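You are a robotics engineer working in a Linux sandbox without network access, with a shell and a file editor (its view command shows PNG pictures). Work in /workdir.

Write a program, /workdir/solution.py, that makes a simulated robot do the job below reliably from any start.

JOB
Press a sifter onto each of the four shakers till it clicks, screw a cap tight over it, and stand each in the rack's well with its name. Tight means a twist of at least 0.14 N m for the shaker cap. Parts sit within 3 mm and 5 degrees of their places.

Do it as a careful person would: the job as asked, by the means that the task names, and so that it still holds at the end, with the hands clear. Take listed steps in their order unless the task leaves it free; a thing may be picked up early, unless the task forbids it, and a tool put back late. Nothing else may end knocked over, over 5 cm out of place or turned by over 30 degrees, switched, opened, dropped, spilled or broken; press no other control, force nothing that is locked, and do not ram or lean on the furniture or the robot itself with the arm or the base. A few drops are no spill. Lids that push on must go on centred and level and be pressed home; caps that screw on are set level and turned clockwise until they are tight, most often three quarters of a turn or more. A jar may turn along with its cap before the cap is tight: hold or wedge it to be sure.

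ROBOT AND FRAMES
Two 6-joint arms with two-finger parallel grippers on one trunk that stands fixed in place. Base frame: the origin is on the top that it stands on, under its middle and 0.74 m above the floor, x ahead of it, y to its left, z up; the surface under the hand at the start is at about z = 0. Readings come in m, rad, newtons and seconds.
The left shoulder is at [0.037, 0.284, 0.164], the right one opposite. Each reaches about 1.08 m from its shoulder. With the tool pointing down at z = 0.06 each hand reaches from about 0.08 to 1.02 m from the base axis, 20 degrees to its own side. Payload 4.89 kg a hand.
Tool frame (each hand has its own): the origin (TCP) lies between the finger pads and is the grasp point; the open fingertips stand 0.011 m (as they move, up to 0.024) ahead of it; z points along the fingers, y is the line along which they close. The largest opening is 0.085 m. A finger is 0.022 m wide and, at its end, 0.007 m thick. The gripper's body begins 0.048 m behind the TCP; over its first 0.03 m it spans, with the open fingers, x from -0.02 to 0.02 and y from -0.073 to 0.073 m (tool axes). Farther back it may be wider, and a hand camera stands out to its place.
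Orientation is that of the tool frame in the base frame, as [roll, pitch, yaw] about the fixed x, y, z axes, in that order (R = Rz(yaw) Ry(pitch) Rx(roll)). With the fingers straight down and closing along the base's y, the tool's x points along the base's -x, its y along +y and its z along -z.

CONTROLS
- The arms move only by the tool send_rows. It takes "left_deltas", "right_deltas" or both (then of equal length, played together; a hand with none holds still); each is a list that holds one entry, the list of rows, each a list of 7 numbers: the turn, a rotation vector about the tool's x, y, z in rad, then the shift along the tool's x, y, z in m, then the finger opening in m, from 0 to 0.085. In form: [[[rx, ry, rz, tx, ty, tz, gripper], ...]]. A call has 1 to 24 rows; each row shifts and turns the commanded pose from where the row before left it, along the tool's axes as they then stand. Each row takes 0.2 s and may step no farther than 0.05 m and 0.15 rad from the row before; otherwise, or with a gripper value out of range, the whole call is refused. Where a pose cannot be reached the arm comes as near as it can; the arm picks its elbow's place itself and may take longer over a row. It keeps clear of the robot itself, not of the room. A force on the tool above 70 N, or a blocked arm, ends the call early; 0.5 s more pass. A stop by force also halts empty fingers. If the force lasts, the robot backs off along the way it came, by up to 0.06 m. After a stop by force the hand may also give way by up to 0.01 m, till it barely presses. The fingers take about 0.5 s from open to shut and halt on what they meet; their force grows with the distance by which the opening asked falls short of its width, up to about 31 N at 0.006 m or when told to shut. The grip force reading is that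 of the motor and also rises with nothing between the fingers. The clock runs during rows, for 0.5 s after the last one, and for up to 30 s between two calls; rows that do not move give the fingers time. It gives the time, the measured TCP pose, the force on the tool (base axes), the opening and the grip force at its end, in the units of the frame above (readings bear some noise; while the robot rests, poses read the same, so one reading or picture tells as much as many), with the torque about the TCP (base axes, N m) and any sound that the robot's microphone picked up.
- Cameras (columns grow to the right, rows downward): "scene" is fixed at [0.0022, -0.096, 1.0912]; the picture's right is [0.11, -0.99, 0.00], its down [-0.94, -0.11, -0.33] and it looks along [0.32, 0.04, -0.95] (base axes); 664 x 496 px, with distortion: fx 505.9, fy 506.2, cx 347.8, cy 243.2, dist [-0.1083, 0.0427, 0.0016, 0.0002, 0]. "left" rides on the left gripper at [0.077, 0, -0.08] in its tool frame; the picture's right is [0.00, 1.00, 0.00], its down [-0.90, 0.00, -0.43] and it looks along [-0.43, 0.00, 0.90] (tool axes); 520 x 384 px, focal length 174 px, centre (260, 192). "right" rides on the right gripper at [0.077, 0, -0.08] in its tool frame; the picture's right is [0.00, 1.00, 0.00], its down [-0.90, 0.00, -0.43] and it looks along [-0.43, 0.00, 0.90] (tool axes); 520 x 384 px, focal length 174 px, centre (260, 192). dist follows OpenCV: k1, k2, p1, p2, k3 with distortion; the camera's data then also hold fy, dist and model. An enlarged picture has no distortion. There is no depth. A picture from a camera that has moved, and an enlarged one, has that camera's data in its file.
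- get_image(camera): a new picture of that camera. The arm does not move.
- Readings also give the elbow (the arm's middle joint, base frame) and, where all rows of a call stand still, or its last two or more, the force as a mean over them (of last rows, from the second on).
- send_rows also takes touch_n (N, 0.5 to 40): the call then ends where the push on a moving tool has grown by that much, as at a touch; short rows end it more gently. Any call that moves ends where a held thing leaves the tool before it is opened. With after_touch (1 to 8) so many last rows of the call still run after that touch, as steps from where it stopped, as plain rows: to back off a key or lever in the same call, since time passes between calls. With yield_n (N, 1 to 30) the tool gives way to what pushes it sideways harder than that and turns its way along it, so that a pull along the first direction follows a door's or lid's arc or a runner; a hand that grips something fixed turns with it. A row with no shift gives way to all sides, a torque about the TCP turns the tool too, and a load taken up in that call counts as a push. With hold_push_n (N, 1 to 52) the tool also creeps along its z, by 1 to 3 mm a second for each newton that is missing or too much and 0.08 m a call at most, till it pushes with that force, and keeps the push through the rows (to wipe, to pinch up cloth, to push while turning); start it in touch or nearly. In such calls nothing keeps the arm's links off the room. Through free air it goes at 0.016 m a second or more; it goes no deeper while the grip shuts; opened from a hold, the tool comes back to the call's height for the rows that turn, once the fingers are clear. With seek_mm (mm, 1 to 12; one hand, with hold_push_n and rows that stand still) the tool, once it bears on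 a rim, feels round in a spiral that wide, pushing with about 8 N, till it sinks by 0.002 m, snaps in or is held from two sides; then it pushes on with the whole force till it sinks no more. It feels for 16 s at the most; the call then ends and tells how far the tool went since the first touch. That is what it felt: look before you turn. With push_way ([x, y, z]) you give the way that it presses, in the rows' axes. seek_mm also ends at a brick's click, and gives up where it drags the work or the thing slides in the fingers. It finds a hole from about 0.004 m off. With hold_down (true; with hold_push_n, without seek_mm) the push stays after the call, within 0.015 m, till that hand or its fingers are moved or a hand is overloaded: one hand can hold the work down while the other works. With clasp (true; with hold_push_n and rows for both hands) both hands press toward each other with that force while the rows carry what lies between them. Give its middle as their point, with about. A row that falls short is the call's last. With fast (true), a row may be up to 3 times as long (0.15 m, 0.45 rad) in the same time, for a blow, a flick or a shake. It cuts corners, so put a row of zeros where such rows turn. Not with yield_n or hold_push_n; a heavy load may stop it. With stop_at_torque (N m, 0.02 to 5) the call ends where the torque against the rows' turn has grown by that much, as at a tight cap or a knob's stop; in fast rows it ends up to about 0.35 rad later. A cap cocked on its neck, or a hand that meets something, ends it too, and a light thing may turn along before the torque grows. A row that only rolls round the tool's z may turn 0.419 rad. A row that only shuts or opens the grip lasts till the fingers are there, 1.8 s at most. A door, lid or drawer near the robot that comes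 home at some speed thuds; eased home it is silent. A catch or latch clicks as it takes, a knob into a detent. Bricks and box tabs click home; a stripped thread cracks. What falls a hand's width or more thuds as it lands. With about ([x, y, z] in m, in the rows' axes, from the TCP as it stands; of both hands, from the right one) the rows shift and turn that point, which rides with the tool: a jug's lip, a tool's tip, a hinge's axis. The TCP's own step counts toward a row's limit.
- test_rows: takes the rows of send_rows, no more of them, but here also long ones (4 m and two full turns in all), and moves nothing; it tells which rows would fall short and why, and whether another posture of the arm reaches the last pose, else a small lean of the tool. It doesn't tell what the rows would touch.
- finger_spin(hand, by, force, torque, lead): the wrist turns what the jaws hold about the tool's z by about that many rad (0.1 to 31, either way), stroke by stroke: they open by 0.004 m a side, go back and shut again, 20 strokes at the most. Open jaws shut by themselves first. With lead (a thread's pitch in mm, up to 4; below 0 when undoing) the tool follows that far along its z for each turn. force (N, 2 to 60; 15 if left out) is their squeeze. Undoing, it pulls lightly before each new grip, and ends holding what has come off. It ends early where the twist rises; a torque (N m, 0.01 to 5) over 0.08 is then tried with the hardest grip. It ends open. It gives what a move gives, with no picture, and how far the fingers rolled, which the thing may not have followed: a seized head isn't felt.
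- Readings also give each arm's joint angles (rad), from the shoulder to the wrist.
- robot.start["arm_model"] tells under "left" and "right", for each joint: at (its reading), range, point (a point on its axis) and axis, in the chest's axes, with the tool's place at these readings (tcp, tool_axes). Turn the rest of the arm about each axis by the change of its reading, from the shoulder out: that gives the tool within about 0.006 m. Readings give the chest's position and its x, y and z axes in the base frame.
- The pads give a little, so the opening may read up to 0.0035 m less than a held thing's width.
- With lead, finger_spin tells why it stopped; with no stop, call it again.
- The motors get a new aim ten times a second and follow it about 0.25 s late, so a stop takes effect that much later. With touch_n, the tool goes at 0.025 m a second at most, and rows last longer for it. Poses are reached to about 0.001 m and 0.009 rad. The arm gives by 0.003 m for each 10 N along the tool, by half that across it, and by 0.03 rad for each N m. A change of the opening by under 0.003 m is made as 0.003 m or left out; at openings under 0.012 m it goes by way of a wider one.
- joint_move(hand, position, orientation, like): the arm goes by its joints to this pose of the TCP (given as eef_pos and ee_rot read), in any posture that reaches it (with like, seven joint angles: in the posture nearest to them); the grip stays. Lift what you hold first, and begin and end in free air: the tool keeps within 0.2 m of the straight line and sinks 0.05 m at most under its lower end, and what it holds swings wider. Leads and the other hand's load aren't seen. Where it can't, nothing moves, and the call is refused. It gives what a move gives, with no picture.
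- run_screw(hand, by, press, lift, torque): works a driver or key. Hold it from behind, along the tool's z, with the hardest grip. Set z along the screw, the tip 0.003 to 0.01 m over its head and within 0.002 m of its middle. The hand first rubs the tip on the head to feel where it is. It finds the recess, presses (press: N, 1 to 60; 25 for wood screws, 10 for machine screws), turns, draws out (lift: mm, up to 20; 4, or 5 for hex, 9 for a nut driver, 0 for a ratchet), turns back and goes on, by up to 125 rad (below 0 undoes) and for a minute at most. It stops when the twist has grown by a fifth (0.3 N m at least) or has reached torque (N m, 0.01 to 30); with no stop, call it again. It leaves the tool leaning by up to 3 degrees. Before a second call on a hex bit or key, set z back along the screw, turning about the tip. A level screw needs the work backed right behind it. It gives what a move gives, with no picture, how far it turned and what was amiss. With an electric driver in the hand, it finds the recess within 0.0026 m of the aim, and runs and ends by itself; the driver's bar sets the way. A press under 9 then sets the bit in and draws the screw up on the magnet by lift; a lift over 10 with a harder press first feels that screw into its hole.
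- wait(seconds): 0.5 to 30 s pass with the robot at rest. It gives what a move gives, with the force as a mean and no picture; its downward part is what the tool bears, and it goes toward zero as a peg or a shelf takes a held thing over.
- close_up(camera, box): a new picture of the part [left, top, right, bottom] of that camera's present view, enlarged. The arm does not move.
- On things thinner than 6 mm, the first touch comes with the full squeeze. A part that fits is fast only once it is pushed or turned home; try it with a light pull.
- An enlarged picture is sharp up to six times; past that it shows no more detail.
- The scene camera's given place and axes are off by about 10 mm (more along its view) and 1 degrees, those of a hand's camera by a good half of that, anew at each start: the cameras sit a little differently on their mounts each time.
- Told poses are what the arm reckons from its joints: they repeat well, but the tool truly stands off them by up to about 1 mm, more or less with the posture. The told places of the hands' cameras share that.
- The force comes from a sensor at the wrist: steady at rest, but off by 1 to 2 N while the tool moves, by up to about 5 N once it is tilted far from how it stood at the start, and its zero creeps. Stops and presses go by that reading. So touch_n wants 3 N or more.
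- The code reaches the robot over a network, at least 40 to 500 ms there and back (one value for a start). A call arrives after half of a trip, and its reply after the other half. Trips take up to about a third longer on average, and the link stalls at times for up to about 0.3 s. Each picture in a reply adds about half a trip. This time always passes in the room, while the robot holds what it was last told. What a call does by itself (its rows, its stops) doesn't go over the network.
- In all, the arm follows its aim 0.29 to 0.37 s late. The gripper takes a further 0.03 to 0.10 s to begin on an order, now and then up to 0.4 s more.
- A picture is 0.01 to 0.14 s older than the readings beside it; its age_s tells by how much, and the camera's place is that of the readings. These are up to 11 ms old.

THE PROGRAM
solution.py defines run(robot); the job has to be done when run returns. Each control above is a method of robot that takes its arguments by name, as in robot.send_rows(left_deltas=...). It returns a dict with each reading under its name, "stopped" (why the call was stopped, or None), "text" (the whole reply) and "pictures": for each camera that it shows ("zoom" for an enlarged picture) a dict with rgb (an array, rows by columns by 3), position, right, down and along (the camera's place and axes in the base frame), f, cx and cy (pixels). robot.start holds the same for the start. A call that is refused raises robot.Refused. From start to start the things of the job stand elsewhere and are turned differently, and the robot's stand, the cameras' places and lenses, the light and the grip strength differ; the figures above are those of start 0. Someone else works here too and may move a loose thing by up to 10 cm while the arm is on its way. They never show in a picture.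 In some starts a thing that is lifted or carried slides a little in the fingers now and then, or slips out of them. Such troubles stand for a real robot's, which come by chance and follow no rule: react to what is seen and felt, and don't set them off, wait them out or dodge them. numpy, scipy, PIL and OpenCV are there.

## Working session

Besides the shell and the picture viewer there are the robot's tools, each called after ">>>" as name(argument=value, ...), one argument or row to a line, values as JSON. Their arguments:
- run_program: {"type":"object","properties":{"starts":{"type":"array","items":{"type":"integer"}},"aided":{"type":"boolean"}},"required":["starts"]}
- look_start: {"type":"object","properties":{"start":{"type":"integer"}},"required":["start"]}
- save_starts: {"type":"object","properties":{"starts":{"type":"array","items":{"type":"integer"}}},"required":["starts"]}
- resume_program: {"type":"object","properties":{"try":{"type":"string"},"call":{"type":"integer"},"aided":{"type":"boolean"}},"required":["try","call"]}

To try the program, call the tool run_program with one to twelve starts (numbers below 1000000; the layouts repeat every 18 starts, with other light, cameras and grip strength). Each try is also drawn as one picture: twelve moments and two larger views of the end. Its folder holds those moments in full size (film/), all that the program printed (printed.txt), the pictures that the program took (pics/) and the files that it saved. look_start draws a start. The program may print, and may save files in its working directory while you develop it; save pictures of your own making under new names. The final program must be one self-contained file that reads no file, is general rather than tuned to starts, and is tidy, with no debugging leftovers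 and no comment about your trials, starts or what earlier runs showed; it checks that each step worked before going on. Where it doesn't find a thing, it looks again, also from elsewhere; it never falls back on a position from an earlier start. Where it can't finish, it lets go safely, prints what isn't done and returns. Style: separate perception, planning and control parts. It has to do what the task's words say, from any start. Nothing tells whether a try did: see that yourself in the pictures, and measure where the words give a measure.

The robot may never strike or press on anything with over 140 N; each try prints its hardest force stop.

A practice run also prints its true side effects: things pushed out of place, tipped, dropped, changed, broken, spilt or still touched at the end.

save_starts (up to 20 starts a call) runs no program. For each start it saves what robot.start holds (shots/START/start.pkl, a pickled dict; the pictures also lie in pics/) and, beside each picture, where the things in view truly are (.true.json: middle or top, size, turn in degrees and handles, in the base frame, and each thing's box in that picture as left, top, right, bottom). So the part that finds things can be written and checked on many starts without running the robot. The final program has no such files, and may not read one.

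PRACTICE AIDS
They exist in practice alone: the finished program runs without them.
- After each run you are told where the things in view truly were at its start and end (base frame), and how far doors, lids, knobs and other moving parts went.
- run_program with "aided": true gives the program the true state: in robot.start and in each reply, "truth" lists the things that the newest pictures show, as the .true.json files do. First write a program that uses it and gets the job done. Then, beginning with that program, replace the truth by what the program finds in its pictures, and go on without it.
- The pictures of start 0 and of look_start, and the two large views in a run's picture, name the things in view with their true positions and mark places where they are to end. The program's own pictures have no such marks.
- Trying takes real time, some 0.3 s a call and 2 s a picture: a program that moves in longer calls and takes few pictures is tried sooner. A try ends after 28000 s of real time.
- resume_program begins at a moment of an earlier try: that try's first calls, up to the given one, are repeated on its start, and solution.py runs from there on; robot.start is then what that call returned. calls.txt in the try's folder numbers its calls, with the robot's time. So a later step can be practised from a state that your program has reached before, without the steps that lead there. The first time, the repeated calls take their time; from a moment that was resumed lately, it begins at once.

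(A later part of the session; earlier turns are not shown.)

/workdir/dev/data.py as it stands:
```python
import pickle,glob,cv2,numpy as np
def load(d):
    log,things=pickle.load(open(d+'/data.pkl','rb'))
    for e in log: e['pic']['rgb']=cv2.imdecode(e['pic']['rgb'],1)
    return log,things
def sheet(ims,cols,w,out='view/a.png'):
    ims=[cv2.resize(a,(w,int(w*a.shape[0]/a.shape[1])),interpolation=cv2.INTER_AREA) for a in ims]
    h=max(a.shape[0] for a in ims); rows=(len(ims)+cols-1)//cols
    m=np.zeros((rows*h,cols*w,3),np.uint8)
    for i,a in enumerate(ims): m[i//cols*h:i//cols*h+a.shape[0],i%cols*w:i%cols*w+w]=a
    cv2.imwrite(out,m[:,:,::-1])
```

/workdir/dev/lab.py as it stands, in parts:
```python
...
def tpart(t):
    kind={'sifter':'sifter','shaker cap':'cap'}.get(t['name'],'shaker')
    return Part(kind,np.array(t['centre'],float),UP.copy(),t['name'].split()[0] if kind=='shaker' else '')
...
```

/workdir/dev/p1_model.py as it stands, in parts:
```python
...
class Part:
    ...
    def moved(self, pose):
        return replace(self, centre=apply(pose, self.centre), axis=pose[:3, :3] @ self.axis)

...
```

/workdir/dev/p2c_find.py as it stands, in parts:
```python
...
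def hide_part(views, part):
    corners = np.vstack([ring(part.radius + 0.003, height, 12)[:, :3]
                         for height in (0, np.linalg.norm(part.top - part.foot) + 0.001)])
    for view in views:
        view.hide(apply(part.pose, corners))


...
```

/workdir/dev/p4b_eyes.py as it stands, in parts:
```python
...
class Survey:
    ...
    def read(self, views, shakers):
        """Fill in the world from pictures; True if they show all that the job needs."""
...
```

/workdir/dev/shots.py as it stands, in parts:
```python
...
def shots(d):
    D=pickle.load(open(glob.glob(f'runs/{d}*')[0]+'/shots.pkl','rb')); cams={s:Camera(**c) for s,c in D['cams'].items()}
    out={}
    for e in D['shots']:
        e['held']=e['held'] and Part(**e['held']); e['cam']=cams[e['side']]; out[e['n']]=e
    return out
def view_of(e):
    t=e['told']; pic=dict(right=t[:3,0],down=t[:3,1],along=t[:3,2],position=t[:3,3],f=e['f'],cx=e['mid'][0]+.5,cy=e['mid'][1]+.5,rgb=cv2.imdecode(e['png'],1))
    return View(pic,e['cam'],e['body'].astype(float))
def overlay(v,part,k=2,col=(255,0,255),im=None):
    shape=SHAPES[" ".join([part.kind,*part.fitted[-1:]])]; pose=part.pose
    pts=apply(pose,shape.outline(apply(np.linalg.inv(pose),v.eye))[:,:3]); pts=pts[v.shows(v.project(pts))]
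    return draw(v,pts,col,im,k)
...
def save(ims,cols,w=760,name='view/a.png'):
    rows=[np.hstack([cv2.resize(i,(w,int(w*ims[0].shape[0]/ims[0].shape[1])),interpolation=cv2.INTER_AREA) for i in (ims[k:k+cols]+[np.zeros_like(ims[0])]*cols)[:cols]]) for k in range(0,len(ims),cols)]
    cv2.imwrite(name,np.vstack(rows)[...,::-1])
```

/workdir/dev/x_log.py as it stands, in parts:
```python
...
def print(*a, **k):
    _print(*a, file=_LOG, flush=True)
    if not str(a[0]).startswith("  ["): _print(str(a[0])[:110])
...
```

```bash
cd /workdir && cat dev/p2b_edges.py dev/p2c_find.py
```

```text
def ring(radius, height, count, centre=(0, 0)):
    """Points on a level circle and their tangents, anticlockwise."""
    angle = (np.arange(count) + 0.5) * 2 * math.pi / count
    points = np.column_stack([centre[0] + radius * np.cos(angle), centre[1] + radius * np.sin(angle),
                              np.full(count, height)])
    return np.hstack([points, np.column_stack([-np.sin(angle), np.cos(angle), np.zeros(count)])])


def stroke(start, end, count):
    """Points on a straight line and their tangents."""
    points = np.linspace(start, end, 2 * count + 1)[1::2]
    return np.hstack([points, np.tile(unit(np.subtract(end, start)), (count, 1))])


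def rectangle(centre, half, height, count):
    corners = [(centre[0] + x * half[0], centre[1] + y * half[1], height)
               for x, y in ((1, 1), (-1, 1), (-1, -1), (1, -1))]
    return np.vstack([stroke(a, b, count) for a, b in zip(corners, corners[1:] + corners[:1])])


@dataclass
class Shape:
    """How a thing looks, in its own frame, whose origin is the middle of its foot.

    edges: points with tangents on the lines that show in pictures.
    walls: (low, high, radius) of round walls, whose outline depends on the eye's place.
    solid: (height, radius) corners of the body that hides its own far side.
    printed: like edges, but on a round wall and of use only where that faces the eye.
    """

    edges: np.ndarray
    walls: tuple = ()
    solid: tuple = ()
    printed: np.ndarray = None

    def outline(self, eye):
        lines = [self.edges]
        if self.printed is not None:
            points = self.printed[:, :3]
            lines.append(self.printed[np.sum(unit(points * [1, 1, 0]) * unit(eye - points), 1) > 0.2])
        for low, high, radius in self.walls:
            if np.hypot(*eye[:2]) > 2 * radius:
                for side in (-1, 1):
                    foot = radius * heading(math.atan2(eye[1], eye[0]) + side * math.acos(radius / np.hypot(*eye[:2])))
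                    lines.append(stroke(foot + low * UP, foot + high * UP, math.ceil((high - low) / 0.003)))
        lines = np.vstack(lines)
        return lines[self.in_sight(lines[:, :3], eye)]

    def in_sight(self, points, eye):
        if not self.solid:
            return np.ones(points.shape[:-1], bool)
        way = points[..., None, :] + unit(eye - points)[..., None, :] * np.geomspace(0.002, 0.08, 12)[:, None]
        body = np.interp(way[..., 2], *zip(*self.solid), left=0, right=0)
        return np.all(np.hypot(way[..., 0], way[..., 1]) > body - 0.0002, -1)


def rings(*circles):
    return np.vstack([ring(radius, height, 48) for radius, height in circles])


LABEL = rings((0.022, 0.0205), (0.022, 0.0502), (0.022, 0.0517))
BODY = ((0, 0.022), (0.055, 0.022), (0.061, 0.0185))
HOLES = [np.zeros(3)] + [0.0095 * heading(k * math.pi / 3) for k in range(6)]
TAGS = WELLS - [0.0415, 0, 0]
SHAPES = {
    "shaker": Shape(rings((0.022, 0.0547), (0.0196, 0.064), (0.0168, 0.080), (0.0168, 0.080), (0.0143, 0.080)),
                    ((0.021, 0.054, 0.022), (0.071, 0.079, 0.0168)),
                    (*BODY, (0.068, 0.0185), (0.069, 0.016), (0.0799, 0.016)), LABEL),
    "shaker sifter": Shape(np.vstack([rings((0.022, 0.0547), (0.019, 0.082))]
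                                     + [ring(0.0018, 0.082, 8, hole) for hole in HOLES]),
                           ((0.021, 0.054, 0.022),), (*BODY, (0.0819, 0.019)), LABEL),
    "shaker cap": Shape(rings((0.02195, 0.0855), (0.02195, 0.0855), (0.0215, 0.0625)),
                        ((0.021, 0.054, 0.022), (0.064, 0.084, 0.022)), (*BODY, (0.0625, 0.0213), (0.0854, 0.0219)), LABEL),
    "sifter": Shape(np.vstack([rings((0.019, 0), (0.019, 0.010))] + [ring(0.0018, 0.010, 8, hole) for hole in HOLES]),
                    (), ((0, 0.019), (0.0099, 0.019))),
    "cap": Shape(np.vstack([ring(0.02195, 0.023, 96), ring(0.0215, 0, 48)]), ((0.002, 0.021, 0.022),),
                 ((0, 0.0213), (0.0229, 0.0219))),
    "rack": Shape(np.vstack([ring(0.0238, RACK[2], 40, well) for well in WELLS]
                            + [rectangle(tag, (0.0107, 0.0272), RACK[2], 10) for tag in TAGS])),
    "board": Shape(rectangle((0, 0), (0.125, 0.15), BOARD, 30)),
}


def shape_of(part, holes=True):
    """A part's shape; without the holes round a sifter's middle it looks the same however it is turned."""
    shape = SHAPES[" ".join([part.kind, *part.fitted[-1:]])]
    return shape if holes else replace(shape, edges=shape.edges[np.abs(np.hypot(*shape.edges.T[:2]) - 0.0095) > 0.002])


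def displaced(pose, change):
    """The pose shifted, and turned about its own origin, along the base axes."""
    return frame(turn(change[3:]) @ pose[:3, :3], pose[:3, 3] + change[:3])


def edge_strength(one, two):
    """How much two colours differ, from 0 to 1."""
    contrast = np.linalg.norm(two - one, axis=-1) / (np.linalg.norm(two + one, axis=-1) + 80)
    return contrast / (contrast + 0.10)


def edge_scores(lines, poses, view, width):
    """For each of some poses, the mean strength of the edges within a width of an outline."""
    pixels, ahead = (view.project(carried(poses, points)) for points in (lines[:, :3], lines[:, :3] + 1e-4 * lines[:, 3:]))
    half = width * view.focal / np.linalg.norm(poses[:, :3, 3].mean(0) - view.eye)
    normal = unit(ahead - pixels + 1e-9)[..., ::-1] * [half, -half]
    smooth, shown = cv2.GaussianBlur(view.rgb, (0, 0), half / 3), view.shows(pixels)
    strength = edge_strength(sample(smooth, pixels + normal), sample(smooth, pixels - normal))
    return np.sum(shown * strength, 1) / (shown.sum(1) + 10)


def edge_profiles(shape, pose, view, offsets):
    """Edge strength across each visible point of the outline, and how the pose moves that point across it."""
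    lens = view.pose
    lines = shape.outline(apply(np.linalg.inv(pose), lens[:3, 3]))
    points = apply(pose, lines[:, :3])
    pixels = view.project(points)
    along = view.project(points + 1e-4 * lines[:, 3:] @ pose[:3, :3].T) - pixels
    keep = view.shows(pixels) & (np.linalg.norm(along, axis=1) > 1e-6)
    if not keep.any():
        return np.empty((0, len(offsets))), np.empty((0, 6))
    points, pixels, along = points[keep], pixels[keep], unit(along[keep])
    normal = along[:, ::-1] * [1, -1]
    scale = view.focal / ((points - lens[:3, 3]) @ lens[:3, 2])[:, None]
    half = np.maximum((offsets[1] - offsets[0]) * scale, 0.9)
    spots = [pixels[:, None] + normal[:, None] * (offsets * scale + side * half)[..., None] for side in (-1, 1)]
    one, two = (np.mean([sample(view.rgb, spot + aside * along[:, None]) for aside in (-1.3, 0, 1.3)], 0)
                for spot in spots)
    pull = np.column_stack([normal, -np.sum(normal * (pixels - view.middle), 1) / view.focal]) @ lens[:3, :3].T
    return edge_strength(one, two), np.hstack([pull, np.cross(points - pose[:3, 3], pull)])


def leeway(shift, rise=0.0, tilt=0.0, spin=0.0):
    """The ways in which a pose may be off, as rows of likely size."""
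    return np.diag([shift, shift, rise, tilt, tilt, spin])


def fit(shape, pose, views, ways, reach=0.004):
    """Move a pose till the shape's edges lie on those in the pictures; gives it and the edges' strength.

    The first two of the ways are searched all over, as far as reach.
    """
    total = np.zeros(len(ways))
    for width in [None, *np.geomspace(max(reach / 4, 0.0006), 0.0003, 5)]:
        offsets = np.linspace(-1, 1, 41) * (1.5 * reach if width is None else 3.5 * width)
        strength, motion = map(np.vstack, zip(*(edge_profiles(shape, pose, view, offsets) for view in views)))
        if len(strength) < 15:
            return pose, 0.0
        motion, step = motion @ ways.T, np.zeros(len(ways))
        if width is None:
            grid = np.stack(np.meshgrid(*[np.linspace(-reach, reach, 25)] * 2), -1).reshape(-1, 2)
            grid /= np.linalg.norm(ways[:2, :3], axis=1)
            cells = np.rint((grid @ motion[:, :2].T - offsets[0]) / (offsets[1] - offsets[0])).astype(int)
            step[:2] = grid[strength[np.arange(len(strength)), np.clip(cells, 0, 40)].sum(1).argmax()]
        else:
            for _ in range(8):
                belief = strength ** 3 * np.exp(-0.5 * ((offsets - (motion @ step)[:, None]) / width) ** 2)
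                mass = belief.sum(1) + 1e-9
                weight = mass / (mass + 0.3) / (4 * width) ** 2
                step = np.linalg.solve(motion.T * weight @ motion + np.eye(len(ways)),
                                       motion.T * weight @ (belief @ offsets / mass) - total)
        total += step
        pose = displaced(pose, step @ ways)
    return pose, float(strength[:, 18:23].max(1).mean())


def patch(points, normal=UP):
    points = np.asarray(points)[:, :3]
    return np.hstack([points, np.broadcast_to(normal, points.shape)])


def band(radius, *heights):
    points = np.vstack([ring(radius, height, 12) for height in heights])
    return patch(points, unit(points[:, :3] * [1, 1, 0]))


def disc(height, *radii, centre=(0, 0)):
    return patch(np.vstack([ring(radius, height, 8, centre) for radius in radii]))


def looks_of(part):
    """The patches of a part's surface, each with its tint and its weight."""
    if part.kind == "sifter":
        return [(disc(0.010, 0.004, 0.009), "holes", 1), (disc(0.010, 0.0135, 0.017), "white", 1)]
    if part.kind == "cap":
        return [(disc(0.023, 0.007, 0.014, 0.020), "dark", 1)]
    label, filling = COLOURS[part.name]
    neck = (band(0.0225, 0.068, 0.080), "dark", 0.3) if "cap" in part.fitted else (band(0.018, 0.065, 0.076), "white", 1)
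    return [(band(0.021, 0.007, 0.017), filling, 0.5), (band(0.022, 0.024, 0.030, 0.047), label, 1), neck]


TAG_PATCHES = [patch(rectangle(tag, (0.008, 0.024), RACK[2], 2)) for tag in TAGS]
RACK_LOOKS = [(np.vstack(TAG_PATCHES), "tag", 1),
              (np.vstack([disc(RACK[2], 0.017, centre=well) for well in WELLS]), "well", 1)]
BOARD_LOOKS = [(patch(rectangle((0, 0), (0.117, 0.142), BOARD, 8)), "board", 1),
               (patch(rectangle((0, 0), (0.137, 0.162), 0, 8)), "wood", 1)]
PANEL = turn([0, LEAFLET_LEAN, 0])
LEAFLET_LOOKS = [(patch(np.vstack([stroke((0, -0.205, 0.005), (0, 0.205, 0.005), 16)]
                                  + [stroke((0, y, 0), (0, y, 0.12), 6) for y in (-0.205, 0.205)])[:, :3] @ PANEL.T),
                  "white", 1),
                 (patch(np.vstack([stroke((-0.008, -0.205, 0), (-0.008, 0.205, 0), 16)]
                                  + [stroke((0, y, 0), (0.04, y, 0), 4) for y in (-0.235, 0.235)])), "wood", 0.5)]


def match(looks, poses, views):
    """For each pose, how well the pictures show the patches' tints there (0 to 1)."""
    result = np.zeros(len(poses))
    for surface, tint, importance in looks:
        points = carried(poses, surface)
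        normals = np.einsum("nij,pj->npi", poses[:, :3, :3], surface[:, 3:])
        hits, seen = np.zeros(len(poses)), np.full(len(poses), 0.01 * len(surface))
        for view in views:
            if view.shows(view.project(points[::23])).any():
                pixels = view.project(points)
                weight = np.maximum(np.sum(normals * unit(view.eye - points), -1) - 0.15, 0) * view.shows(pixels)
                hits += np.sum(weight * likeness(sample(view.tone, pixels), tint), 1)
                seen += weight.sum(1)
        result += importance * np.log(hits / seen + 0.02)
    return np.exp(result / sum(importance for _, _, importance in looks))


def scatter(poses, shift, steps, spins=(0,)):
    """Copies of poses, shifted over a level grid and turned about the vertical."""
    line = np.linspace(-shift, shift, steps)
    shifts = np.array(list(itertools.product(line, line, [0])))
    spun = np.array([frame(turn(UP * spin) @ pose[:3, :3], pose[:3, 3]) for pose in poses for spin in spins])
    result = np.repeat(spun, len(shifts), 0)
    result[:, :3, 3] += np.tile(shifts, (len(spun), 1))
    return result


def best_match(looks, poses, views, step, spin=0.0):
    """The best of the poses, improved on two finer grids, and its match."""
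    for _ in range(3):
        scores = match(looks, poses, views)
        best = poses[scores.argmax()]
        poses = scatter([best], step * 0.7, 5, (-spin / 2, 0, spin / 2) if spin else (0,))
        step, spin = step / 2, spin / 2
    return best, scores.max()


def blobs(views, world, tint, height, area, apart=0.025, most=12):
    """Places at a height above the table where patches of a tint show, the largest first."""
    found = []
    for view in views:
        ground = view.at_height(view.cells, height)
        mask = (likeness(sample(view.tone, view.cells), tint) > 0.5) & ~view.hidden & world.on_table(ground, -0.03)
        labels, count = ndimage.label(mask, np.ones((3, 3)))
        cell = (4 * (view.eye[2] - height) / view.focal) ** 2
        for index in np.flatnonzero(np.bincount(labels.ravel(), minlength=1)[1:] * cell > area) + 1:
            found.append((np.sum(labels == index) * cell, np.median(ground[labels == index], 0) * [1, 1, 0]))
    places = []
    for _, place in sorted(found, key=lambda blob: -blob[0]):
        if all(np.linalg.norm(place - other) > apart for other in places):
            places.append(place)
    return places[:most]


def find_leaflet(views):
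    starts = [frame(position=(x, y, 0)) for x in np.arange(0.38, 0.62, 0.008) for y in np.arange(-0.26, 0.26, 0.02)]
    pose, score = best_match(LEAFLET_LOOKS, scatter(starts, 0, 1, np.linspace(-0.12, 0.12, 7)), views, 0.015, 0.04)
    return leaflet_box(pose) if score > 0.3 else None


def regions(views, tints, area):
    """The connected stretches of the table's plane that show the tints, each as its points, largest first."""
    points = np.stack(np.meshgrid(np.arange(-0.2, 0.9, 0.005), np.arange(-0.9, 0.9, 0.005), [0]), -1)[:, :, 0]
    hits, seen = np.zeros(points.shape[:2]), np.zeros(points.shape[:2])
    for view in views:
        pixels = view.project(points)
        tone, shown = sample(view.tone, pixels), view.shows(pixels)
        hits += shown * np.max([likeness(tone, tint) for tint in tints], 0)
        seen += shown
    labels, count = ndimage.label(ndimage.binary_opening(hits > 0.3 * seen + 0.1, iterations=2))
    stretches = [points[labels == index + 1] for index in range(count)]
    return sorted((stretch for stretch in stretches if len(stretch) * 0.005 ** 2 > area), key=len, reverse=True)


def find_table(views):
    """The near, far, right and left edges of the table's top, or None."""
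    for top in regions(views, ("wood", "board"), 0.3):
        return (*np.percentile(top[:, 0], [0.3, 99.8]), *np.percentile(top[:, 1], [0.2, 99.8]))
    return None


def find_boards(views):
    boards = []
    for stretch in regions(views, ("board",), 0.015):
        starts = scatter([frame(position=stretch.mean(0))], 0.075, 11, np.arange(18) * math.pi / 18)
        pose, score = best_match(BOARD_LOOKS, starts, views, 0.015, math.pi / 18)
        if score > 0.45 and all(board.outside(pose[:3, 3]) > 0 for board in boards):
            pose, _ = fit(SHAPES["board"], pose, views, leeway(0.005, spin=0.03), 0.008)
            boards.append(Box(pose, np.array([0.25, 0.30, BOARD])))
    return boards


def find_rack(views, world):
    """The rack's pose or None. Once its wells have names, it is known by its tags alone."""
    looks = [(tag, COLOURS[name][0], 1) for tag, name in zip(TAG_PATCHES, world.wells) if name != "pepper"] or RACK_LOOKS
    starts = [frame(turn(UP * yaw), place - turn(UP * yaw) @ (tag * [1, 1, 0]))
              for place in blobs(views, world, "tag", RACK[2], 0.0002, most=10)
              for tag in TAGS for yaw in np.arange(48) * math.pi / 24]
    if not starts:
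        return None
    pose, score = best_match(looks, np.array(starts), views, 0.015, math.pi / 24)
    return pose if score > 0.25 else None


def name_wells(views, rack):
    shown = {name: [match([(tag, label, 1)], rack[None], views)[0] for tag in TAG_PATCHES]
             for name, (label, _) in COLOURS.items()}
    return max(itertools.permutations(COLOURS), key=lambda names: sum(shown[name][k] for k, name in enumerate(names)))


def calibrate(camera, views, rack):
    """Correct a camera's place from views of the rack, the near ones first; gives the misfit that remains."""
    marks = np.vstack([WELLS, TAGS])

    def misfits(change):
        camera.error = change[:6]
        points = apply(displaced(rack, np.array([change[6], change[7], 0, 0, 0, change[8]])), marks)
        return np.concatenate([((view.project(points) - pixels) / view.focal * view.eye[2])[shown].ravel()
                               for view, pixels, shown in sightings])

    for reach, highest, ways in ((0.016, 0.32, leeway(0.01, 0.008, 0.015, 0.05)), (0.008, 1, leeway(0.004, 0.003, 0.008, 0.02)),
                                 (0.003, 1, leeway(0.002, 0.002, 0.005, 0.01))):
        sightings = []
        for view in (view for view in views if view.eye[2] < highest):
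            pose, strength = fit(SHAPES["rack"], rack, [view], ways, reach)
            pixels = view.project(apply(pose, marks))
            if strength > 0.15 and view.shows(pixels).sum() >= 4:
                sightings.append((view, pixels, view.shows(pixels)))
        if len(sightings) < 2:
            return math.inf
        start = np.append(camera.error, [0, 0, 0])
        for loss in ("soft_l1", "cauchy"):
            start = least_squares(lambda change: np.append(misfits(change) / 0.0004, change[:6] / ([0.01] * 3 + [0.02] * 3)),
                                  start, loss=loss, x_scale=0.01).x
        misfit = np.percentile(np.abs(misfits(start)), 75)
        rack = displaced(rack, np.array([start[6], start[7], 0, 0, 0, start[8]]))
    return misfit if len(sightings) >= 4 else math.inf


def hide_part(views, part):
    corners = np.vstack([ring(part.radius + 0.003, height, 12)[:, :3]
                         for height in (0, np.linalg.norm(part.top - part.foot) + 0.001)])
    for view in views:
        view.hide(apply(part.pose, corners))


def set_down(part, axis, ground, eye):
    """The part turned to an axis and moved along the line of sight till it touches the ground."""
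    height = ground + part.height / 2 * abs(axis[2]) + part.radius * math.hypot(*axis[:2])
    centre = part.centre + (eye - part.centre) * (height - part.centre[2]) / (eye[2] - part.centre[2])
    return replace(part, centre=centre, axis=axis)


def fit_part(part, poses, views, ways, reach):
    """The best fit of a part from any of the poses, and its edges' strength."""
    spins = np.arange(4) * math.pi / 12 if "sifter" in (part.kind, *part.fitted[-1:]) else (0,)
    results = []
    for pose, spin in itertools.product(poses, spins):
        all_ways = np.vstack([ways, [0, 0, 0, *(0.3 * pose[:3, 2])]])
        results.append(fit(shape_of(part), pose @ frame(turn(UP * spin)), views, all_ways, reach))
    pose, strength = max(results, key=lambda result: result[1])
    return part.placed(pose), strength


def measure(part, views, world, reach=0.008):
    """A part's exact pose and the strength of its edges: level on table or board, or leaning on a board's edge."""
    views = [view for view in views if view.shows(view.project(part.centre))]
    if not views:
        return part, 0.0
    eye = views[0].eye if len(views) == 1 else part.centre + UP
    edge = world.off_boards(part.centre)
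    near_edge = abs(edge) < part.radius + 0.012
    axis = unit(part.axis * [1, 1, 0]) if part.lying else UP * np.sign(part.axis[2])
    ways = leeway(0.004, 0.001, 0.02, 0.1) if part.lying else leeway(0.004)
    results = []
    for ground in (0, BOARD) if near_edge else (world.ground(part.centre),):
        level, strength = fit_part(part, [set_down(part, axis, ground, eye).pose], views, ways, reach)
        clear = world.off_boards(level.centre)
        stable = clear < 0.003 if ground else clear > part.radius - 0.003
        results.append((level, strength * (1 if stable else 0.8)))
    if near_edge and not part.lying:
        away = unit([world.off_boards(part.centre + step) - edge for step in np.eye(3) * 1e-4])
        starts = [set_down(part, axis * math.cos(tilt) + axis[2] * away * math.sin(tilt), 0, eye).pose
                  for tilt in (0.26, 0.42)]
        leaning, strength = fit_part(part, starts, views, leeway(0.004, 0.002, 0.08), reach)
        if leaning.tilt > 0.15 and -0.008 < world.off_boards(leaning.centre) < part.radius + 0.008:
            results.append((set_down(leaning, leaning.axis, 0, eye), 0.95 * strength))
    return max(results, key=lambda result: result[1])


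def measure_held(part, view, tool):
    """The pose of a held part in the tool frame and the strength of its edges.

    The part can slide along the pads and swing between them; it counts as slid only where that fits clearly better.
    A bare shaker's glass shows too little to tell a swing from a slide.
    """
    def fitted(pose, spread):
        for _ in range(2):
            pose, strength = fit(shape, pose, [view], axes * np.array(spread)[:, None], 0.0012)
        return pose, strength

    axes = np.kron(np.eye(2), tool[:3, :3].T)[[0, 2, 1, 3, 4, 5]]
    shape, known = shape_of(part, holes=False), tool @ part.pose
    lines = shape.outline(apply(np.linalg.inv(known), view.eye))
    slides = np.linspace(-0.012, 0.012, 25)
    glass = part.kind == "shaker" and "cap" not in part.fitted
    swings = [0] if glass else np.linspace(-0.2, 0.2, 15 if part.kind == "shaker" else 7)
    poses = np.array([frame(turn([0, swing, 0]), part.centre) @ shifted(part.pose, -part.centre) for swing in swings])
    poses = np.repeat(poses, len(slides) ** 2, 0)
    poses[:, :3, 3] += np.tile(list(itertools.product(slides, [0], slides)), (len(swings), 1))
    scores = edge_scores(lines, tool @ poses, view, 0.0007).reshape(len(swings), len(slides), -1)
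    peaks = np.where(scores == ndimage.maximum_filter(scores, 3), scores, 0).ravel()
    results = [fitted(known, (0.0008, 0.0002, 0.0004, 0.004, 0.012, 0.004))]
    results += [fitted(pose, (0.002, 0.002, 0.0007, 0.008, 0.008 if glass else 0.05, 0.008))
                for pose in (known, *tool @ poses[np.argsort(-peaks)[:8]])]
    scores = edge_scores(lines, np.array([pose for pose, _ in results]), view, 0.0004)
    scores -= [0.2 * angle_between(pose[:3, 2], known[:3, 2]) + 0.03 * (index > 0) for index, (pose, _) in enumerate(results)]
    pose, strength = results[scores.argmax()]
    return part.placed(np.linalg.inv(tool) @ pose), strength


def find_shaker(views, world, shaker):
    """Where a shaker with a given name and fittings stands or lies, and how well it matches."""
    looks, results = looks_of(shaker), [(None, 0.0)]
    for place in blobs(views, world, COLOURS[shaker.name][0], 0.04, 0.00004, most=5):
        ground = UP * world.ground(place)
        standing = scatter([frame(position=place + ground)], 0.036, 13)
        standing[:, 2, 3] = world.ground(standing[:, :3, 3])
        results.append(best_match(looks, standing, views, 0.006))
        lying = [Part("shaker", place + ground + UP * shaker.radius, heading(yaw)).pose
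                 for yaw in np.arange(24) * math.pi / 12]
        results.append(best_match(looks, scatter(lying, 0.016, 5), views, 0.008, math.pi / 12))
    pose, score = max(results, key=lambda result: result[1])
    return (shaker.placed(pose) if score else None), score


def find_discs(views, world, kind):
    """The sifters or the caps in the pictures, the clearest first."""
    model, found = Part(kind, np.zeros(3), UP), []
    tint, area = ("holes", 0.00008) if kind == "sifter" else ("dark", 0.0003)
    for _ in range(2):
        results = []
        for place in blobs(views, world, tint, model.height + BOARD / 2, area, apart=0.015):
            starts = scatter([frame(position=place)], 0.025, 11)
            starts[:, 2, 3] = world.ground(starts[:, :3, 3])
            results.append(best_match(looks_of(model), starts, views, 0.005))
        for pose, score in sorted(results, key=lambda result: -result[1]):
            part = model.placed(pose)
            if (score > 0.4 and world.on_table(part.centre) and world.leaflet[0].distance(part.centre) > 0.005
                    and all(np.linalg.norm(part.centre - other.centre) > 0.03 for other, _ in found)):
                found.append((part, score))
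                hide_part(views, part)
    return found


def find_racked(views, world, shaker):
    """The shaker as it stands in its well, or None if the pictures don't show it there."""
    part = shaker.standing(world.well(shaker.name))
    scores = {name: match([(band(0.022, 0.029, 0.047), label, 1)], part.pose[None], views)[0]
              for name, (label, _) in COLOURS.items()}
    lid = match([(disc(part.height + sum(RISE.values()), 0.007, 0.014, 0.019), "dark", 1)], part.pose[None], views)[0]
    return part if lid > 0.4 and max(scores, key=scores.get) == shaker.name else None


def find_parts(views, world, shakers):
    """All the shakers, caps and sifters that the pictures show."""
    racked = [part for part in (find_racked(views, world, shaker) for shaker in shakers if "cap" in shaker.fitted) if part]
    for view in views:
        view.hide(world.rack.corners(0.002))
    for part in racked:
        hide_part(views, part)
    loose = []
    guesses = [(find_shaker(views, world, shaker), shaker) for shaker in shakers
               if all(part.name != shaker.name for part in racked)]
    for (part, score), shaker in sorted(guesses, key=lambda guess: -guess[0][1]):
        if part and any(np.linalg.norm(part.centre - other.centre) < 0.04 for other in loose):
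            part, score = find_shaker(views, world, shaker)
        if score > 0.2:
            loose.append(part)
            hide_part(views, part)
    loose += [part for kind in ("cap", "sifter") for part, _ in find_discs(views, world, kind)]
    for view in views:
        view.unmask()
    measured = [measure(part, views, world, 0.012) for part in loose]
    return racked + [part for part, strength in measured if part.kind == "shaker" or strength > 0.2]
```

```bash
cd /workdir && cat dev/p2a_view.py dev/shots.py dev/x_log.py; cat dev/lab.py | head -80; tail -40 runs/018_start6/log.txt
```

```text
# ============================================================================
# Perception
# ============================================================================

# Surfaces as log brightness, red over green and blue over green, relative to the table's wood: mean and spread.
TINTS = {
    "wood": ((0, 0, 0), (1.0, 0.06, 0.08)),
    "board": ((0.1, -0.30, 0.09), (1.0, 0.07, 0.08)),
    "well": ((-0.55, -0.02, 0.09), (0.45, 0.10, 0.12)),
    "white": ((0.45, -0.19, 0.22), (0.5, 0.07, 0.11)),
    "dark": ((-0.6, -0.18, 0.25), (0.6, 0.09, 0.12)),
    "blue": ((-0.1, -0.43, 0.56), (1.0, 0.17, 0.20)),
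    "purple": ((-0.1, -0.01, 0.64), (1.0, 0.12, 0.24)),
    "red": ((-0.2, 0.54, 0.12), (1.0, 0.38, 0.14)),
    "brown": ((-0.25, 0.12, -0.17), (0.6, 0.07, 0.10)),
    "cream": ((0.1, -0.11, 0), (0.7, 0.07, 0.08)),
    "grey": ((-0.3, -0.12, 0.15), (0.5, 0.08, 0.09)),
}
# Label and filling of each shaker; the rack's tags have the labels' colours.
COLOURS = {"salt": ("blue", "white"), "pepper": ("brown", "grey"),
           "garlic": ("purple", "cream"), "cayenne": ("red", "red")}


@dataclass
class Camera:
    """A hand camera: how it sits off its told place, and how the table's wood looks to it."""

    error: np.ndarray = field(default_factory=lambda: np.zeros(6))
    wood: np.ndarray = None


def nudge(change):
    return frame(turn(change[3:]), change[:3])


def sample(image, pixels):
    flat = pixels.reshape(-1, pixels.shape[-2], 2).astype(np.float32)
    values = cv2.remap(image, flat, None, cv2.INTER_LINEAR, borderMode=cv2.BORDER_REPLICATE)
    return values.reshape(pixels.shape[:-1] + image.shape[2:])


def tone_of(rgb):
    level = np.log(rgb + 6)
    return np.stack([level.mean(-1), level[..., 0] - level[..., 1], level[..., 2] - level[..., 1]], -1)


def likeness(tone, tint, loose=1.0):
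    """How well tones match a tint, from 0 to 1."""
    if tint == "holes":
        return tone[..., 3]
    if tint == "tag":
        return np.max([likeness(tone, label) for label in ("blue", "purple", "red")], 0)
    mean, spread = np.float32(TINTS[tint])
    return 1 / (1 + np.sum(np.square((tone[..., :3] - mean) / (spread * loose)), -1) ** 3)


class View:
    """One picture of a hand camera. Its masks have one cell for 4 by 4 pixels."""

    def __init__(self, picture, camera, body):
        self.camera = camera
        self.told = frame(np.column_stack([picture[key] for key in ("right", "down", "along")]), picture["position"])
        self.focal, self.middle = picture["f"], np.array([picture["cx"], picture["cy"]]) - 0.5
        self.rgb = picture["rgb"].astype(np.float32)
        self.size = np.array(self.rgb.shape[1::-1])
        self.cells = np.stack(np.meshgrid(*(np.arange(1.5, size, 4) for size in self.size)), -1)
        self.body = body
        self.unmask()

    def unmask(self):
        """Hide only what the robot covers."""
        self.robot = self.hidden = self.covered(self.body)

    @property
    def pose(self):
        return self.told @ nudge(self.camera.error)

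    @property
    def eye(self):
        return self.pose[:3, 3]

    def tone(self):
        """Tones with the colour cast and the shadows taken out; the fourth channel marks small holes in white."""
        rgb = cv2.GaussianBlur(self.rgb, (0, 0), 0.8)
        tone = tone_of(rgb) - self.camera.wood
        sunlit_wood = (rgb[..., 0] > 250) & (rgb[..., 2] < rgb[..., 1] - 30)
        tone[sunlit_wood] = tone[sunlit_wood] * [1, 0, 0]
        coarse = sample(tone, self.cells)
        light, known = np.zeros_like(coarse), np.zeros_like(coarse)
        for tint in ("wood", "board"):
            ground = (likeness(coarse, tint, 1.8) > 0.5) & ~self.robot
            light[ground], known[ground] = coarse[ground] - TINTS[tint][0], 1
        blur = 0.025 * self.focal / self.eye[2] / 4
        light, known = (ndimage.gaussian_filter(layer, (blur, blur, 0)) for layer in (light, known))
        tone -= cv2.resize(light / (known + 0.04), tuple(self.size))
        width = 2 * round(0.0045 * self.focal / self.eye[2]) + 1
        sharp = tone_of(self.rgb)[..., 0]
        closed = cv2.morphologyEx(sharp, cv2.MORPH_CLOSE, cv2.getStructuringElement(cv2.MORPH_ELLIPSE, (width, width)))
        pits = np.clip((closed - sharp - 0.08) / 0.15, 0, 1) * likeness(cv2.blur(tone, (width, width)), "white", 1.2)
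        return np.dstack([tone, np.clip(cv2.blur(pits, (width, width)) * 12, 0, 1)]).astype(np.float32)

    def project(self, points):
        pose = self.pose
        local = (points - pose[:3, 3]) @ pose[:3, :3]
        return self.focal * local[..., :2] / np.maximum(local[..., 2:], 1e-3) + self.middle

    def rays(self, pixels):
        flat = (pixels - self.middle) / self.focal
        return unit(np.concatenate([flat, np.ones_like(flat[..., :1])], -1)) @ self.pose[:3, :3].T

    def at_height(self, pixels, height):
        rays = self.rays(pixels)
        return self.eye + rays * (height - self.eye[2]) / np.minimum(rays[..., 2:], -1e-3)

    def covered(self, spheres):
        offset = spheres[:, :3] - self.eye
        distance = np.linalg.norm(offset, axis=1)
        apart = distance > spheres[:, 3] + 0.004
        edge = np.sqrt(1 - (spheres[apart, 3] / distance[apart]) ** 2)
        return (self.rays(self.cells) @ unit(offset[apart]).T > edge).any(-1)

    def hide(self, corners):
        """Mask out a convex thing, given by points round it."""
        pose = self.pose
        corners = np.linspace(corners[:, None], corners[None], 9).reshape(-1, 3)
        corners = corners[(corners - pose[:3, 3]) @ pose[:3, 2] > 0.02]
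        if len(corners) > 2:
            hull = cv2.convexHull(np.rint((self.project(corners) - 1.5) / 4).astype(np.int32))
            self.hidden = cv2.fillConvexPoly(self.hidden.astype(np.uint8), hull, 1) > 0

    def shows(self, pixels):
        inside = np.all((pixels > 1) & (pixels < self.size - 2), -1)
        cells = (np.clip(pixels, 0, self.size - 1) // 4).astype(int)
        return inside & ~self.hidden[cells[..., 1], cells[..., 0]]


def wood_tone(views):
    """The commonest warm tone on the table."""
    tones = []
    for view in views:
        ground = view.at_height(view.cells, 0)
        middle = (np.abs(ground[..., 0] - 0.25) < 0.25) & (np.abs(ground[..., 1]) < 0.5) & ~view.robot
        tones.append(tone_of(sample(view.rgb, view.cells))[middle])
    tones = np.vstack(tones)
    warmth = tones[:, 1] - tones[:, 2]
    wood = np.median(tones[warmth > np.median(warmth)], 0)
    for _ in range(3):
        wood = np.median(tones[likeness(tones - wood, "wood") > 0.3], 0)
    return wood
import sys; sys.path.insert(0,'/workdir/dev')
from lab import *
def shots(d):
    D=pickle.load(open(glob.glob(f'runs/{d}*')[0]+'/shots.pkl','rb')); cams={s:Camera(**c) for s,c in D['cams'].items()}
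    out={}
    for e in D['shots']:
        e['held']=e['held'] and Part(**e['held']); e['cam']=cams[e['side']]; out[e['n']]=e
    return out
def view_of(e):
    t=e['told']; pic=dict(right=t[:3,0],down=t[:3,1],along=t[:3,2],position=t[:3,3],f=e['f'],cx=e['mid'][0]+.5,cy=e['mid'][1]+.5,rgb=cv2.imdecode(e['png'],1))
    return View(pic,e['cam'],e['body'].astype(float))
def overlay(v,part,k=2,col=(255,0,255),im=None):
    shape=SHAPES[" ".join([part.kind,*part.fitted[-1:]])]; pose=part.pose
    pts=apply(pose,shape.outline(apply(np.linalg.inv(pose),v.eye))[:,:3]); pts=pts[v.shows(v.project(pts))]
    return draw(v,pts,col,im,k)
def gamma(v,g=.55):
    v.rgb=255*(v.rgb/255)**g; return v
def save(ims,cols,w=760,name='view/a.png'):
    rows=[np.hstack([cv2.resize(i,(w,int(w*ims[0].shape[0]/ims[0].shape[1])),interpolation=cv2.INTER_AREA) for i in (ims[k:k+cols]+[np.zeros_like(ims[0])]*cols)[:cols]]) for k in range(0,len(ims),cols)]
    cv2.imwrite(name,np.vstack(rows)[...,::-1])


# ---- dev logging (not part of the final program) ----
import pickle, time, traceback
DEV = {"n": 0, "truth": [], "pics": 0, "shots": []}
def _mm(v): return np.round(np.asarray(v) * 1000, 1).tolist()
_CALLS = open("moves.txt", "w"); _LOG = open("log.txt", "w"); _print = print
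def print(*a, **k):
    _print(*a, file=_LOG, flush=True)
    if not str(a[0]).startswith("  ["): _print(str(a[0])[:110])
def _say(*a): print(f"  [{DEV['n']} t{DEV.get('t', 0):.0f}]", *a)
def _true(part):
    name = {"sifter": "sifter", "cap": "shaker cap"}.get(part.kind, part.label)
    c = [t for t in DEV["truth"] if t["name"] == name]
    if not c: return ""
    t = min(c, key=lambda t: np.linalg.norm(part.centre - t["centre"]))
    return f"err {_mm(part.centre - t['centre'])} tilt {math.degrees(part.tilt):.1f}/{t['tilt']}"
def _wrap(cls, name, after=None, before=None):
    old = getattr(cls, name)
    def new(self, *a, **k):
        if before: before(self, *a, **k)
        r = old(self, *a, **k)
        if after: after(self, r, *a, **k)
        return r
    setattr(cls, name, new)
def _call(self, r, control, **k):
    DEV["n"] += 1; DEV["t"] = r.get("time_s", DEV.get("t", 0))
    if r["pictures"]:
        DEV["truth"] = r.get("truth", []); DEV["pics"] += 1
    odd = [l for l in r["text"].splitlines() if l.startswith("heard") or (l.startswith("stopped") and "as much as was asked" not in l)]
    if "left_eef_pos" in r and control != "close_up":
        for s in SIDES:
            rows = k.get(s + "_deltas")
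            if rows: _print(DEV["n"], DEV["t"], s, len(rows[0]), "sum", np.sum(rows[0], 0)[:6].round(4).tolist(), rows[0][-1][6], {a: b for a, b in k.items() if "deltas" not in a}, "->",
                            *[r[s + "_" + n] for n in ("eef_pos", "ee_rot", "ft_force", "wrist_torque", "finger_gap")], file=_CALLS, flush=True)
    if odd: _say("!", " | ".join(odd)[:260])
_wrap(Link, "call", _call)
def _shot(self, view, arm, box, near=False):
    DEV["shots"].append(dict(n=DEV["n"], side=arm.side, png=cv2.imencode(".png", view.rgb.astype(np.uint8))[1], told=view.told, f=view.focal, mid=view.middle,
                             body=view.body.astype(np.float32), tool=arm.pose, held=arm.held and vars(arm.held), truth=DEV["truth"]))
_wrap(Eyes, "shot", _shot)
def _logfn(name, show):
    old = globals()[name]
    def new(*a, **k):
        r = old(*a, **k); show(r, *a, **k); return r
    globals()[name] = new
def _meas(r, part, views, *a): DEV["s"] = max(DEV.get("s", 0), r[1])
_logfn("measure", _meas)
_logfn("measure_held", lambda r, part, view, tool: _say(f"held {part.label} s{r[1]:.2f} at {_mm(r[0].centre)} moved {_mm(r[0].centre - part.centre)} lean {np.degrees(r[0].axis[:2]).round(1).tolist()}", _true(r[0].moved(tool))))
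_logfn("calibrate", lambda r, cam, views, rack: _say("cal", _mm(cam.error[:3]), np.degrees(cam.error[3:]).round(2).tolist(), "misfit", _mm(r), len(views)))
_wrap(Eyes, "sees", lambda s, r, arm, part: _say(f"sees {part.label} s{DEV['s']:.2f}", r and f"{_mm(r.centre)} shift {np.linalg.norm(r.centre - part.centre) * 1000:.1f} {_true(r)}"), lambda s, *a: DEV.update(s=0))
def _rack(s, r, arm):
    t = [t for t in DEV["truth"] if t["name"] == "shaker rack"]
    _say("rack", _mm(s.world.rack.pose[:2, 3]), t and f"err {_mm(s.world.rack.pose[:2, 3] - t[0]['centre'][:2])}")
_wrap(Eyes, "check_rack", _rack)
_wrap(Survey, "read", lambda s, r, views, shakers: _say("survey", r, len(views), f"boards {len(s.world.boards)} table {s.world.far:.2f} {s.world.left:.2f}", " ".join(f"{p.label[:3]}{'L' * p.lying}{'W' * bool(p.name and s.world.in_well(p))}({p.centre[0]:.3f},{p.centre[1]:.3f})" for p in s.world.parts), f"cpu {time.process_time():.0f}"))
_wrap(Arm, "touch", lambda s, r, *a: _say("touch", r, s.held and f"{s.held.label} foot {_mm(s.load.foot)}", "F", s.reading("ft_force").tolist()))
def _bring(s, r, foot): _say("bring", _mm(foot), "left", _mm(s.load.foot - foot), "calls", DEV["n"] - DEV["b"], f"tilt {math.degrees(s.load.tilt):.1f}", "W", s.wrench.tolist())
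_wrap(Arm, "bring", _bring, lambda *a: DEV.update(b=DEV["n"]))
_wrap(Arm, "rest", lambda s, r, *a, **k: None)
_wrap(Arm, "seize", lambda s, r, part: _say(f"seize {s.side} {part.label} gap {s.gap} gf {s.reading('gripper_force')} lean {angle_between(s.held.axis, -UP):.2f}"))
_wrap(Arm, "screw", lambda s, r, angle, *a, **k: _say(f"screw {angle:.2f} stop {bool(r)} wound {s.wound:.2f} top {_mm(s.load.top)} F {s.reading('ft_force').tolist()} Tz {s.reading('wrist_torque')[2]}"))
_wrap(Job, "press", lambda s, r, arm, d: _say("press", r, "F", arm.reading("ft_force").tolist(), "tcp", _mm(arm.pose[2, 3])))
def _check(self, *a):
    robot, self.link.robot = self.link.robot, None
    start = self.link.last
    pickle.dump(self, open(f"state_{DEV['n']}.pkl", "wb")) if DEV.get("keep") else None
    self.link.robot = robot
for _n in ("assemble", "press_sifter", "start_cap", "tighten", "stand_in_well", "round"):
    _wrap(Job, _n, None, (lambda n: lambda s, *a: _say("==", n, *[getattr(x, "label", getattr(x, "side", x)) for x in a]))(_n))
def run(robot):
    job = Job(robot)
    try:
        job.run()
    except Exception:
        print(traceback.format_exc())
    finally:
        _say("end pics", DEV["pics"], "cpu", round(time.process_time()))
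        pickle.dump(dict(shots=DEV["shots"], cams={s: vars(c) for s, c in job.eyes.cameras.items()}), open("shots.pkl", "wb"))
import sys,glob,pickle,os,time
os.chdir('/workdir')
for f in ['p0_head','p1_model','p2a_view','p2b_edges','p2c_find','p3_plan']:
    if os.path.exists(f'dev/{f}.py'): exec(compile(open(f'dev/{f}.py').read(),f,'exec'))
exec(open('dev/exp_common.py').read().split('def show')[0])
from data import load,sheet
KIN={s:Kinematics(s,MODEL[s],np.array([0,0,0.164])) for s in SIDES}
DIRS=sorted(glob.glob('runs/01[0-2]_*'),key=lambda d:int(d.split('start')[1]))
def dirof(n): return glob.glob(f'runs/01[0-2]_start{n}')[0]
def tpart(t):
    kind={'sifter':'sifter','shaker cap':'cap'}.get(t['name'],'shaker')
    return Part(kind,np.array(t['centre'],float),UP.copy(),t['name'].split()[0] if kind=='shaker' else '')
def draw(view,pts,col=(255,0,255),im=None,k=1):
    im=cv2.resize(view.rgb.astype(np.uint8),None,fx=k,fy=k,interpolation=cv2.INTER_CUBIC) if im is None else im
    for u in view.project(np.reshape(pts,(-1,3))):
        if np.abs(u).max()<3000: cv2.circle(im,tuple(int(round((c*k+(k-1)/2)*16)) for c in u),12,col,-1,cv2.LINE_AA,4)
    return im
def body(e):
    out=[]
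    for s in SIDES:
        pose,links=KIN[s].forward(e['joints'][s]); h=hand_spheres(0.085)
        out.append(np.column_stack([apply(pose[0],h[:,:3]),h[:,3]+0.002]))
        for (a,b),r in zip(links[0],Kinematics.LINK_RADII):
            n=2+int(np.linalg.norm(b-a)/0.03); out.append(np.column_stack([np.linspace(a,b,n),np.full(n,r+0.01)]))
    for (a,b),r in zip(POLE,POLE_RADII):
        n=2+int(np.linalg.norm(b-a)/0.02); out.append(np.column_stack([np.linspace(a,b,n),np.full(n,r+0.008)]))
    return np.vstack(out)
def getset(d,cal=True):
    log,things=load(d)
    cams={s:Camera() for s in SIDES}
    if cal and os.path.exists('dev/cal.pkl'):
        c=pickle.load(open('dev/cal.pkl','rb'))
        for s in SIDES: cams[s].error=c[d,s].copy()
    for e in log: e['view']=View(e['pic'],cams[e['side']],body(e))
    return log,things,cams
if os.path.exists('dev/p3b_choose.py'): exec(compile(open('dev/p3b_choose.py').read(),'p3b','exec'))
def true_world(d):
    log,things=pickle.load(open(d+'/data.pkl','rb')); AX=pickle.load(open('dev/axes.pkl','rb')); W=World(); seen=set()
    for t in things:
        c=np.array(t['centre']); yaw=math.radians(t['yaw'])
        if t['name']=='green board': W.boards.append(Box(frame(turn(UP*yaw),c*[1,1,0]),np.array(t['size'])))
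        elif t['name']=='shaker rack': W.rack=Box(frame(turn(UP*(yaw+math.pi/2)),c*[1,1,0]),RACK); W.wells=tuple(COLOURS)
        elif t['name']=='leaflet':
            W.leaflet=[leaflet_box(frame(turn(UP*(yaw+math.pi/2)),c*[1,1,0]-.0965*heading(yaw+math.pi/2)))]; W.far=c[0]+.11; W.left=c[1]+.635; W.right=c[1]-.635
    for t in things:
        if t['size'][0]>.1: continue
        p=tpart(t)
        if p.name in seen or (p.kind=='cap' and sum(q.kind=='cap' for q in W.parts)==4): continue
        if p.name: seen.add(p.name)
        if t['tilt']>80: p.axis=AX[d,p.name]
        elif t['tilt']>1:
            e=W.off_boards(p.centre); away=unit([W.off_boards(p.centre+s)-e for s in np.eye(3)*1e-4]); a=math.radians(t['tilt']); p.axis=UP*math.cos(a)+away*math.sin(a)
        W.parts.append(p)
    return W
Looking again: the salt shaker is not where it was.
  [257 t517] == round
  [283 t550] survey True 16 boards 2 table 0.72 0.68 garW(0.360,0.008) cayL(0.139,0.286) pepL(0.559,0.346) sal(0.223,0.004) cap(0.420,-0.232) cap(0.478,0.452) cap(0.222,0.472) sif(0.286,-0.400) sif(0.242,0.295) cpu 77
  [286 t564] held sifter s0.30 at [-0.4, 0.0, 15.5] moved [0.2, 0.1, -4.0] lean [0.6, -0.0] err [-0.4, -1.0, -0.2] tilt 0.1/0
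  [289 t574] touch True sifter foot [150.6, -59.8, 2.1] F [0.2, -0.3, 1.3]
  [291 t578] == assemble salt shaker
  [291 t578] == press_sifter salt
  [293 t584] sees sifter s0.67 [150.7, -60.0, 5.0] shift 0.7 err [-0.3, 0.0, 0.0] tilt 0.0/0
  [299 t597] seize left sifter gap 0.0374 gf 29.7 lean 0.00
  [301 t599] held sifter s0.30 at [0.4, 0.0, 19.2] moved [-0.3, 0.0, -0.0] lean [-0.0, -0.0] err [-0.0, -0.2, -0.5] tilt 0.1/0
  [303 t601] sees salt shaker s0.18 None
Looking again: the salt shaker is not where it was.
  [303 t601] == round
  [329 t633] survey True 16 boards 2 table 0.72 0.68 garW(0.360,0.008) cayL(0.138,0.286) pepL(0.559,0.346) sal(0.223,0.004) cap(0.420,-0.232) cap(0.478,0.451) cap(0.222,0.472) sif(0.286,-0.400) sif(0.242,0.295) cpu 93
  [331 t646] held sifter s0.30 at [-0.3, 0.3, 15.7] moved [-0.7, 0.3, -3.5] lean [-0.2, 0.0] err [-0.5, -1.6, -0.8] tilt 0.3/0
  [334 t657] touch True sifter foot [149.8, -60.4, 1.9] F [0.8, -0.4, 0.6]
  [336 t660] == assemble salt shaker
  [336 t660] == press_sifter salt
  [338 t665] sees sifter s0.67 [149.1, -59.6, 5.0] shift 1.0 err [-0.9, 0.4, 0.0] tilt 0.0/0
  [344 t678] seize left sifter gap 0.0374 gf 29.8 lean 0.01
  [346 t680] held sifter s0.31 at [0.0, -0.0, 19.3] moved [-0.1, -0.0, 0.0] lean [-0.5, 0.0] err [-0.4, 0.1, -0.1] tilt 0.2/0
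  [348 t683] sees salt shaker s0.20 None
Looking again: the salt shaker is not where it was.
  [348 t683] == round
  [375 t716] survey True 16 boards 2 table 0.72 0.68 garW(0.360,0.008) cayL(0.138,0.286) pepL(0.559,0.346) sal(0.223,0.004) cap(0.420,-0.232) cap(0.478,0.451) cap(0.222,0.473) sif(0.286,-0.400) sif(0.242,0.295) cpu 108
  [377 t729] held sifter s0.29 at [-0.2, 0.0, 19.3] moved [-0.2, 0.1, -0.0] lean [-0.5, 0.0] err [-0.5, -0.9, -0.7] tilt 0.3/0
  [380 t740] touch True sifter foot [150.2, -60.0, 0.2] F [0.0, -0.3, 0.1]
  [382 t743] == assemble salt shaker
  [382 t743] == press_sifter salt
  [384 t748] sees sifter s0.67 [150.1, -59.9, 5.0] shift 0.1 err [-0.9, 0.1, -0.0] tilt 0.0/0
  [390 t761] seize left sifter gap 0.0374 gf 29.8 lean 0.01
  [392 t763] held sifter s0.30 at [-0.1, -0.0, 20.2] moved [-0.4, -0.0, -0.0] lean [0.4, 0.0] err [0.0, -0.6, -0.9] tilt 0.2/0
  [394 t766] sees salt shaker s0.20 None
Looking again: the salt shaker is not where it was.
  [398 t776] held sifter s0.32 at [0.2, 0.0, 20.2] moved [0.3, 0.1, 0.0] lean [0.4, 0.0] err [0.1, -0.8, -0.6] tilt 0.4/0
  [401 t786] touch True sifter foot [150.2, -59.4, -0.1] F [0.7, -0.2, 0.6]
Not done: the salt shaker: its sifter is not on, its cap is not on, its cap is not tight.
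Not done: the pepper shaker: its sifter is not on, its cap is not on, its cap is not tight.
Not done: the cayenne shaker: its sifter is not on, its cap is not on, its cap is not tight.
  [404 t794] end pics 141 cpu 114
```

```bash
cd /workdir && cat > /tmp/a.py <<'E'
exec(open('dev/shots.py').read())
S=shots('018_start6')
ims=[]
for n in (303,301,348):
    e=S[n]; v=view_of(e)
    print(n,[ (t['name'],t['centre'],t['tilt']) for t in e['truth'] if 'salt' in t['name']], v.rgb.mean())
    ims.append(v.rgb.astype(np.uint8))
e=S[303]; v=view_of(e)
if e['held']: hide_part([v], e['held'].moved(e['tool']))
t=[t for t in e['truth'] if 'salt' in t['name']][0]
ims.append(overlay(v,tpart(t),1))
save(ims,2)
E
python3 /tmp/a.py
```

```text
303 [('salt shaker', [0.224, 0.001, 0.04], 180)] 99.06964
301 [('salt shaker', [0.224, 0.001, 0.04], 180)] 85.05879
348 [('salt shaker', [0.224, 0.001, 0.04], 180)] 91.6836
```

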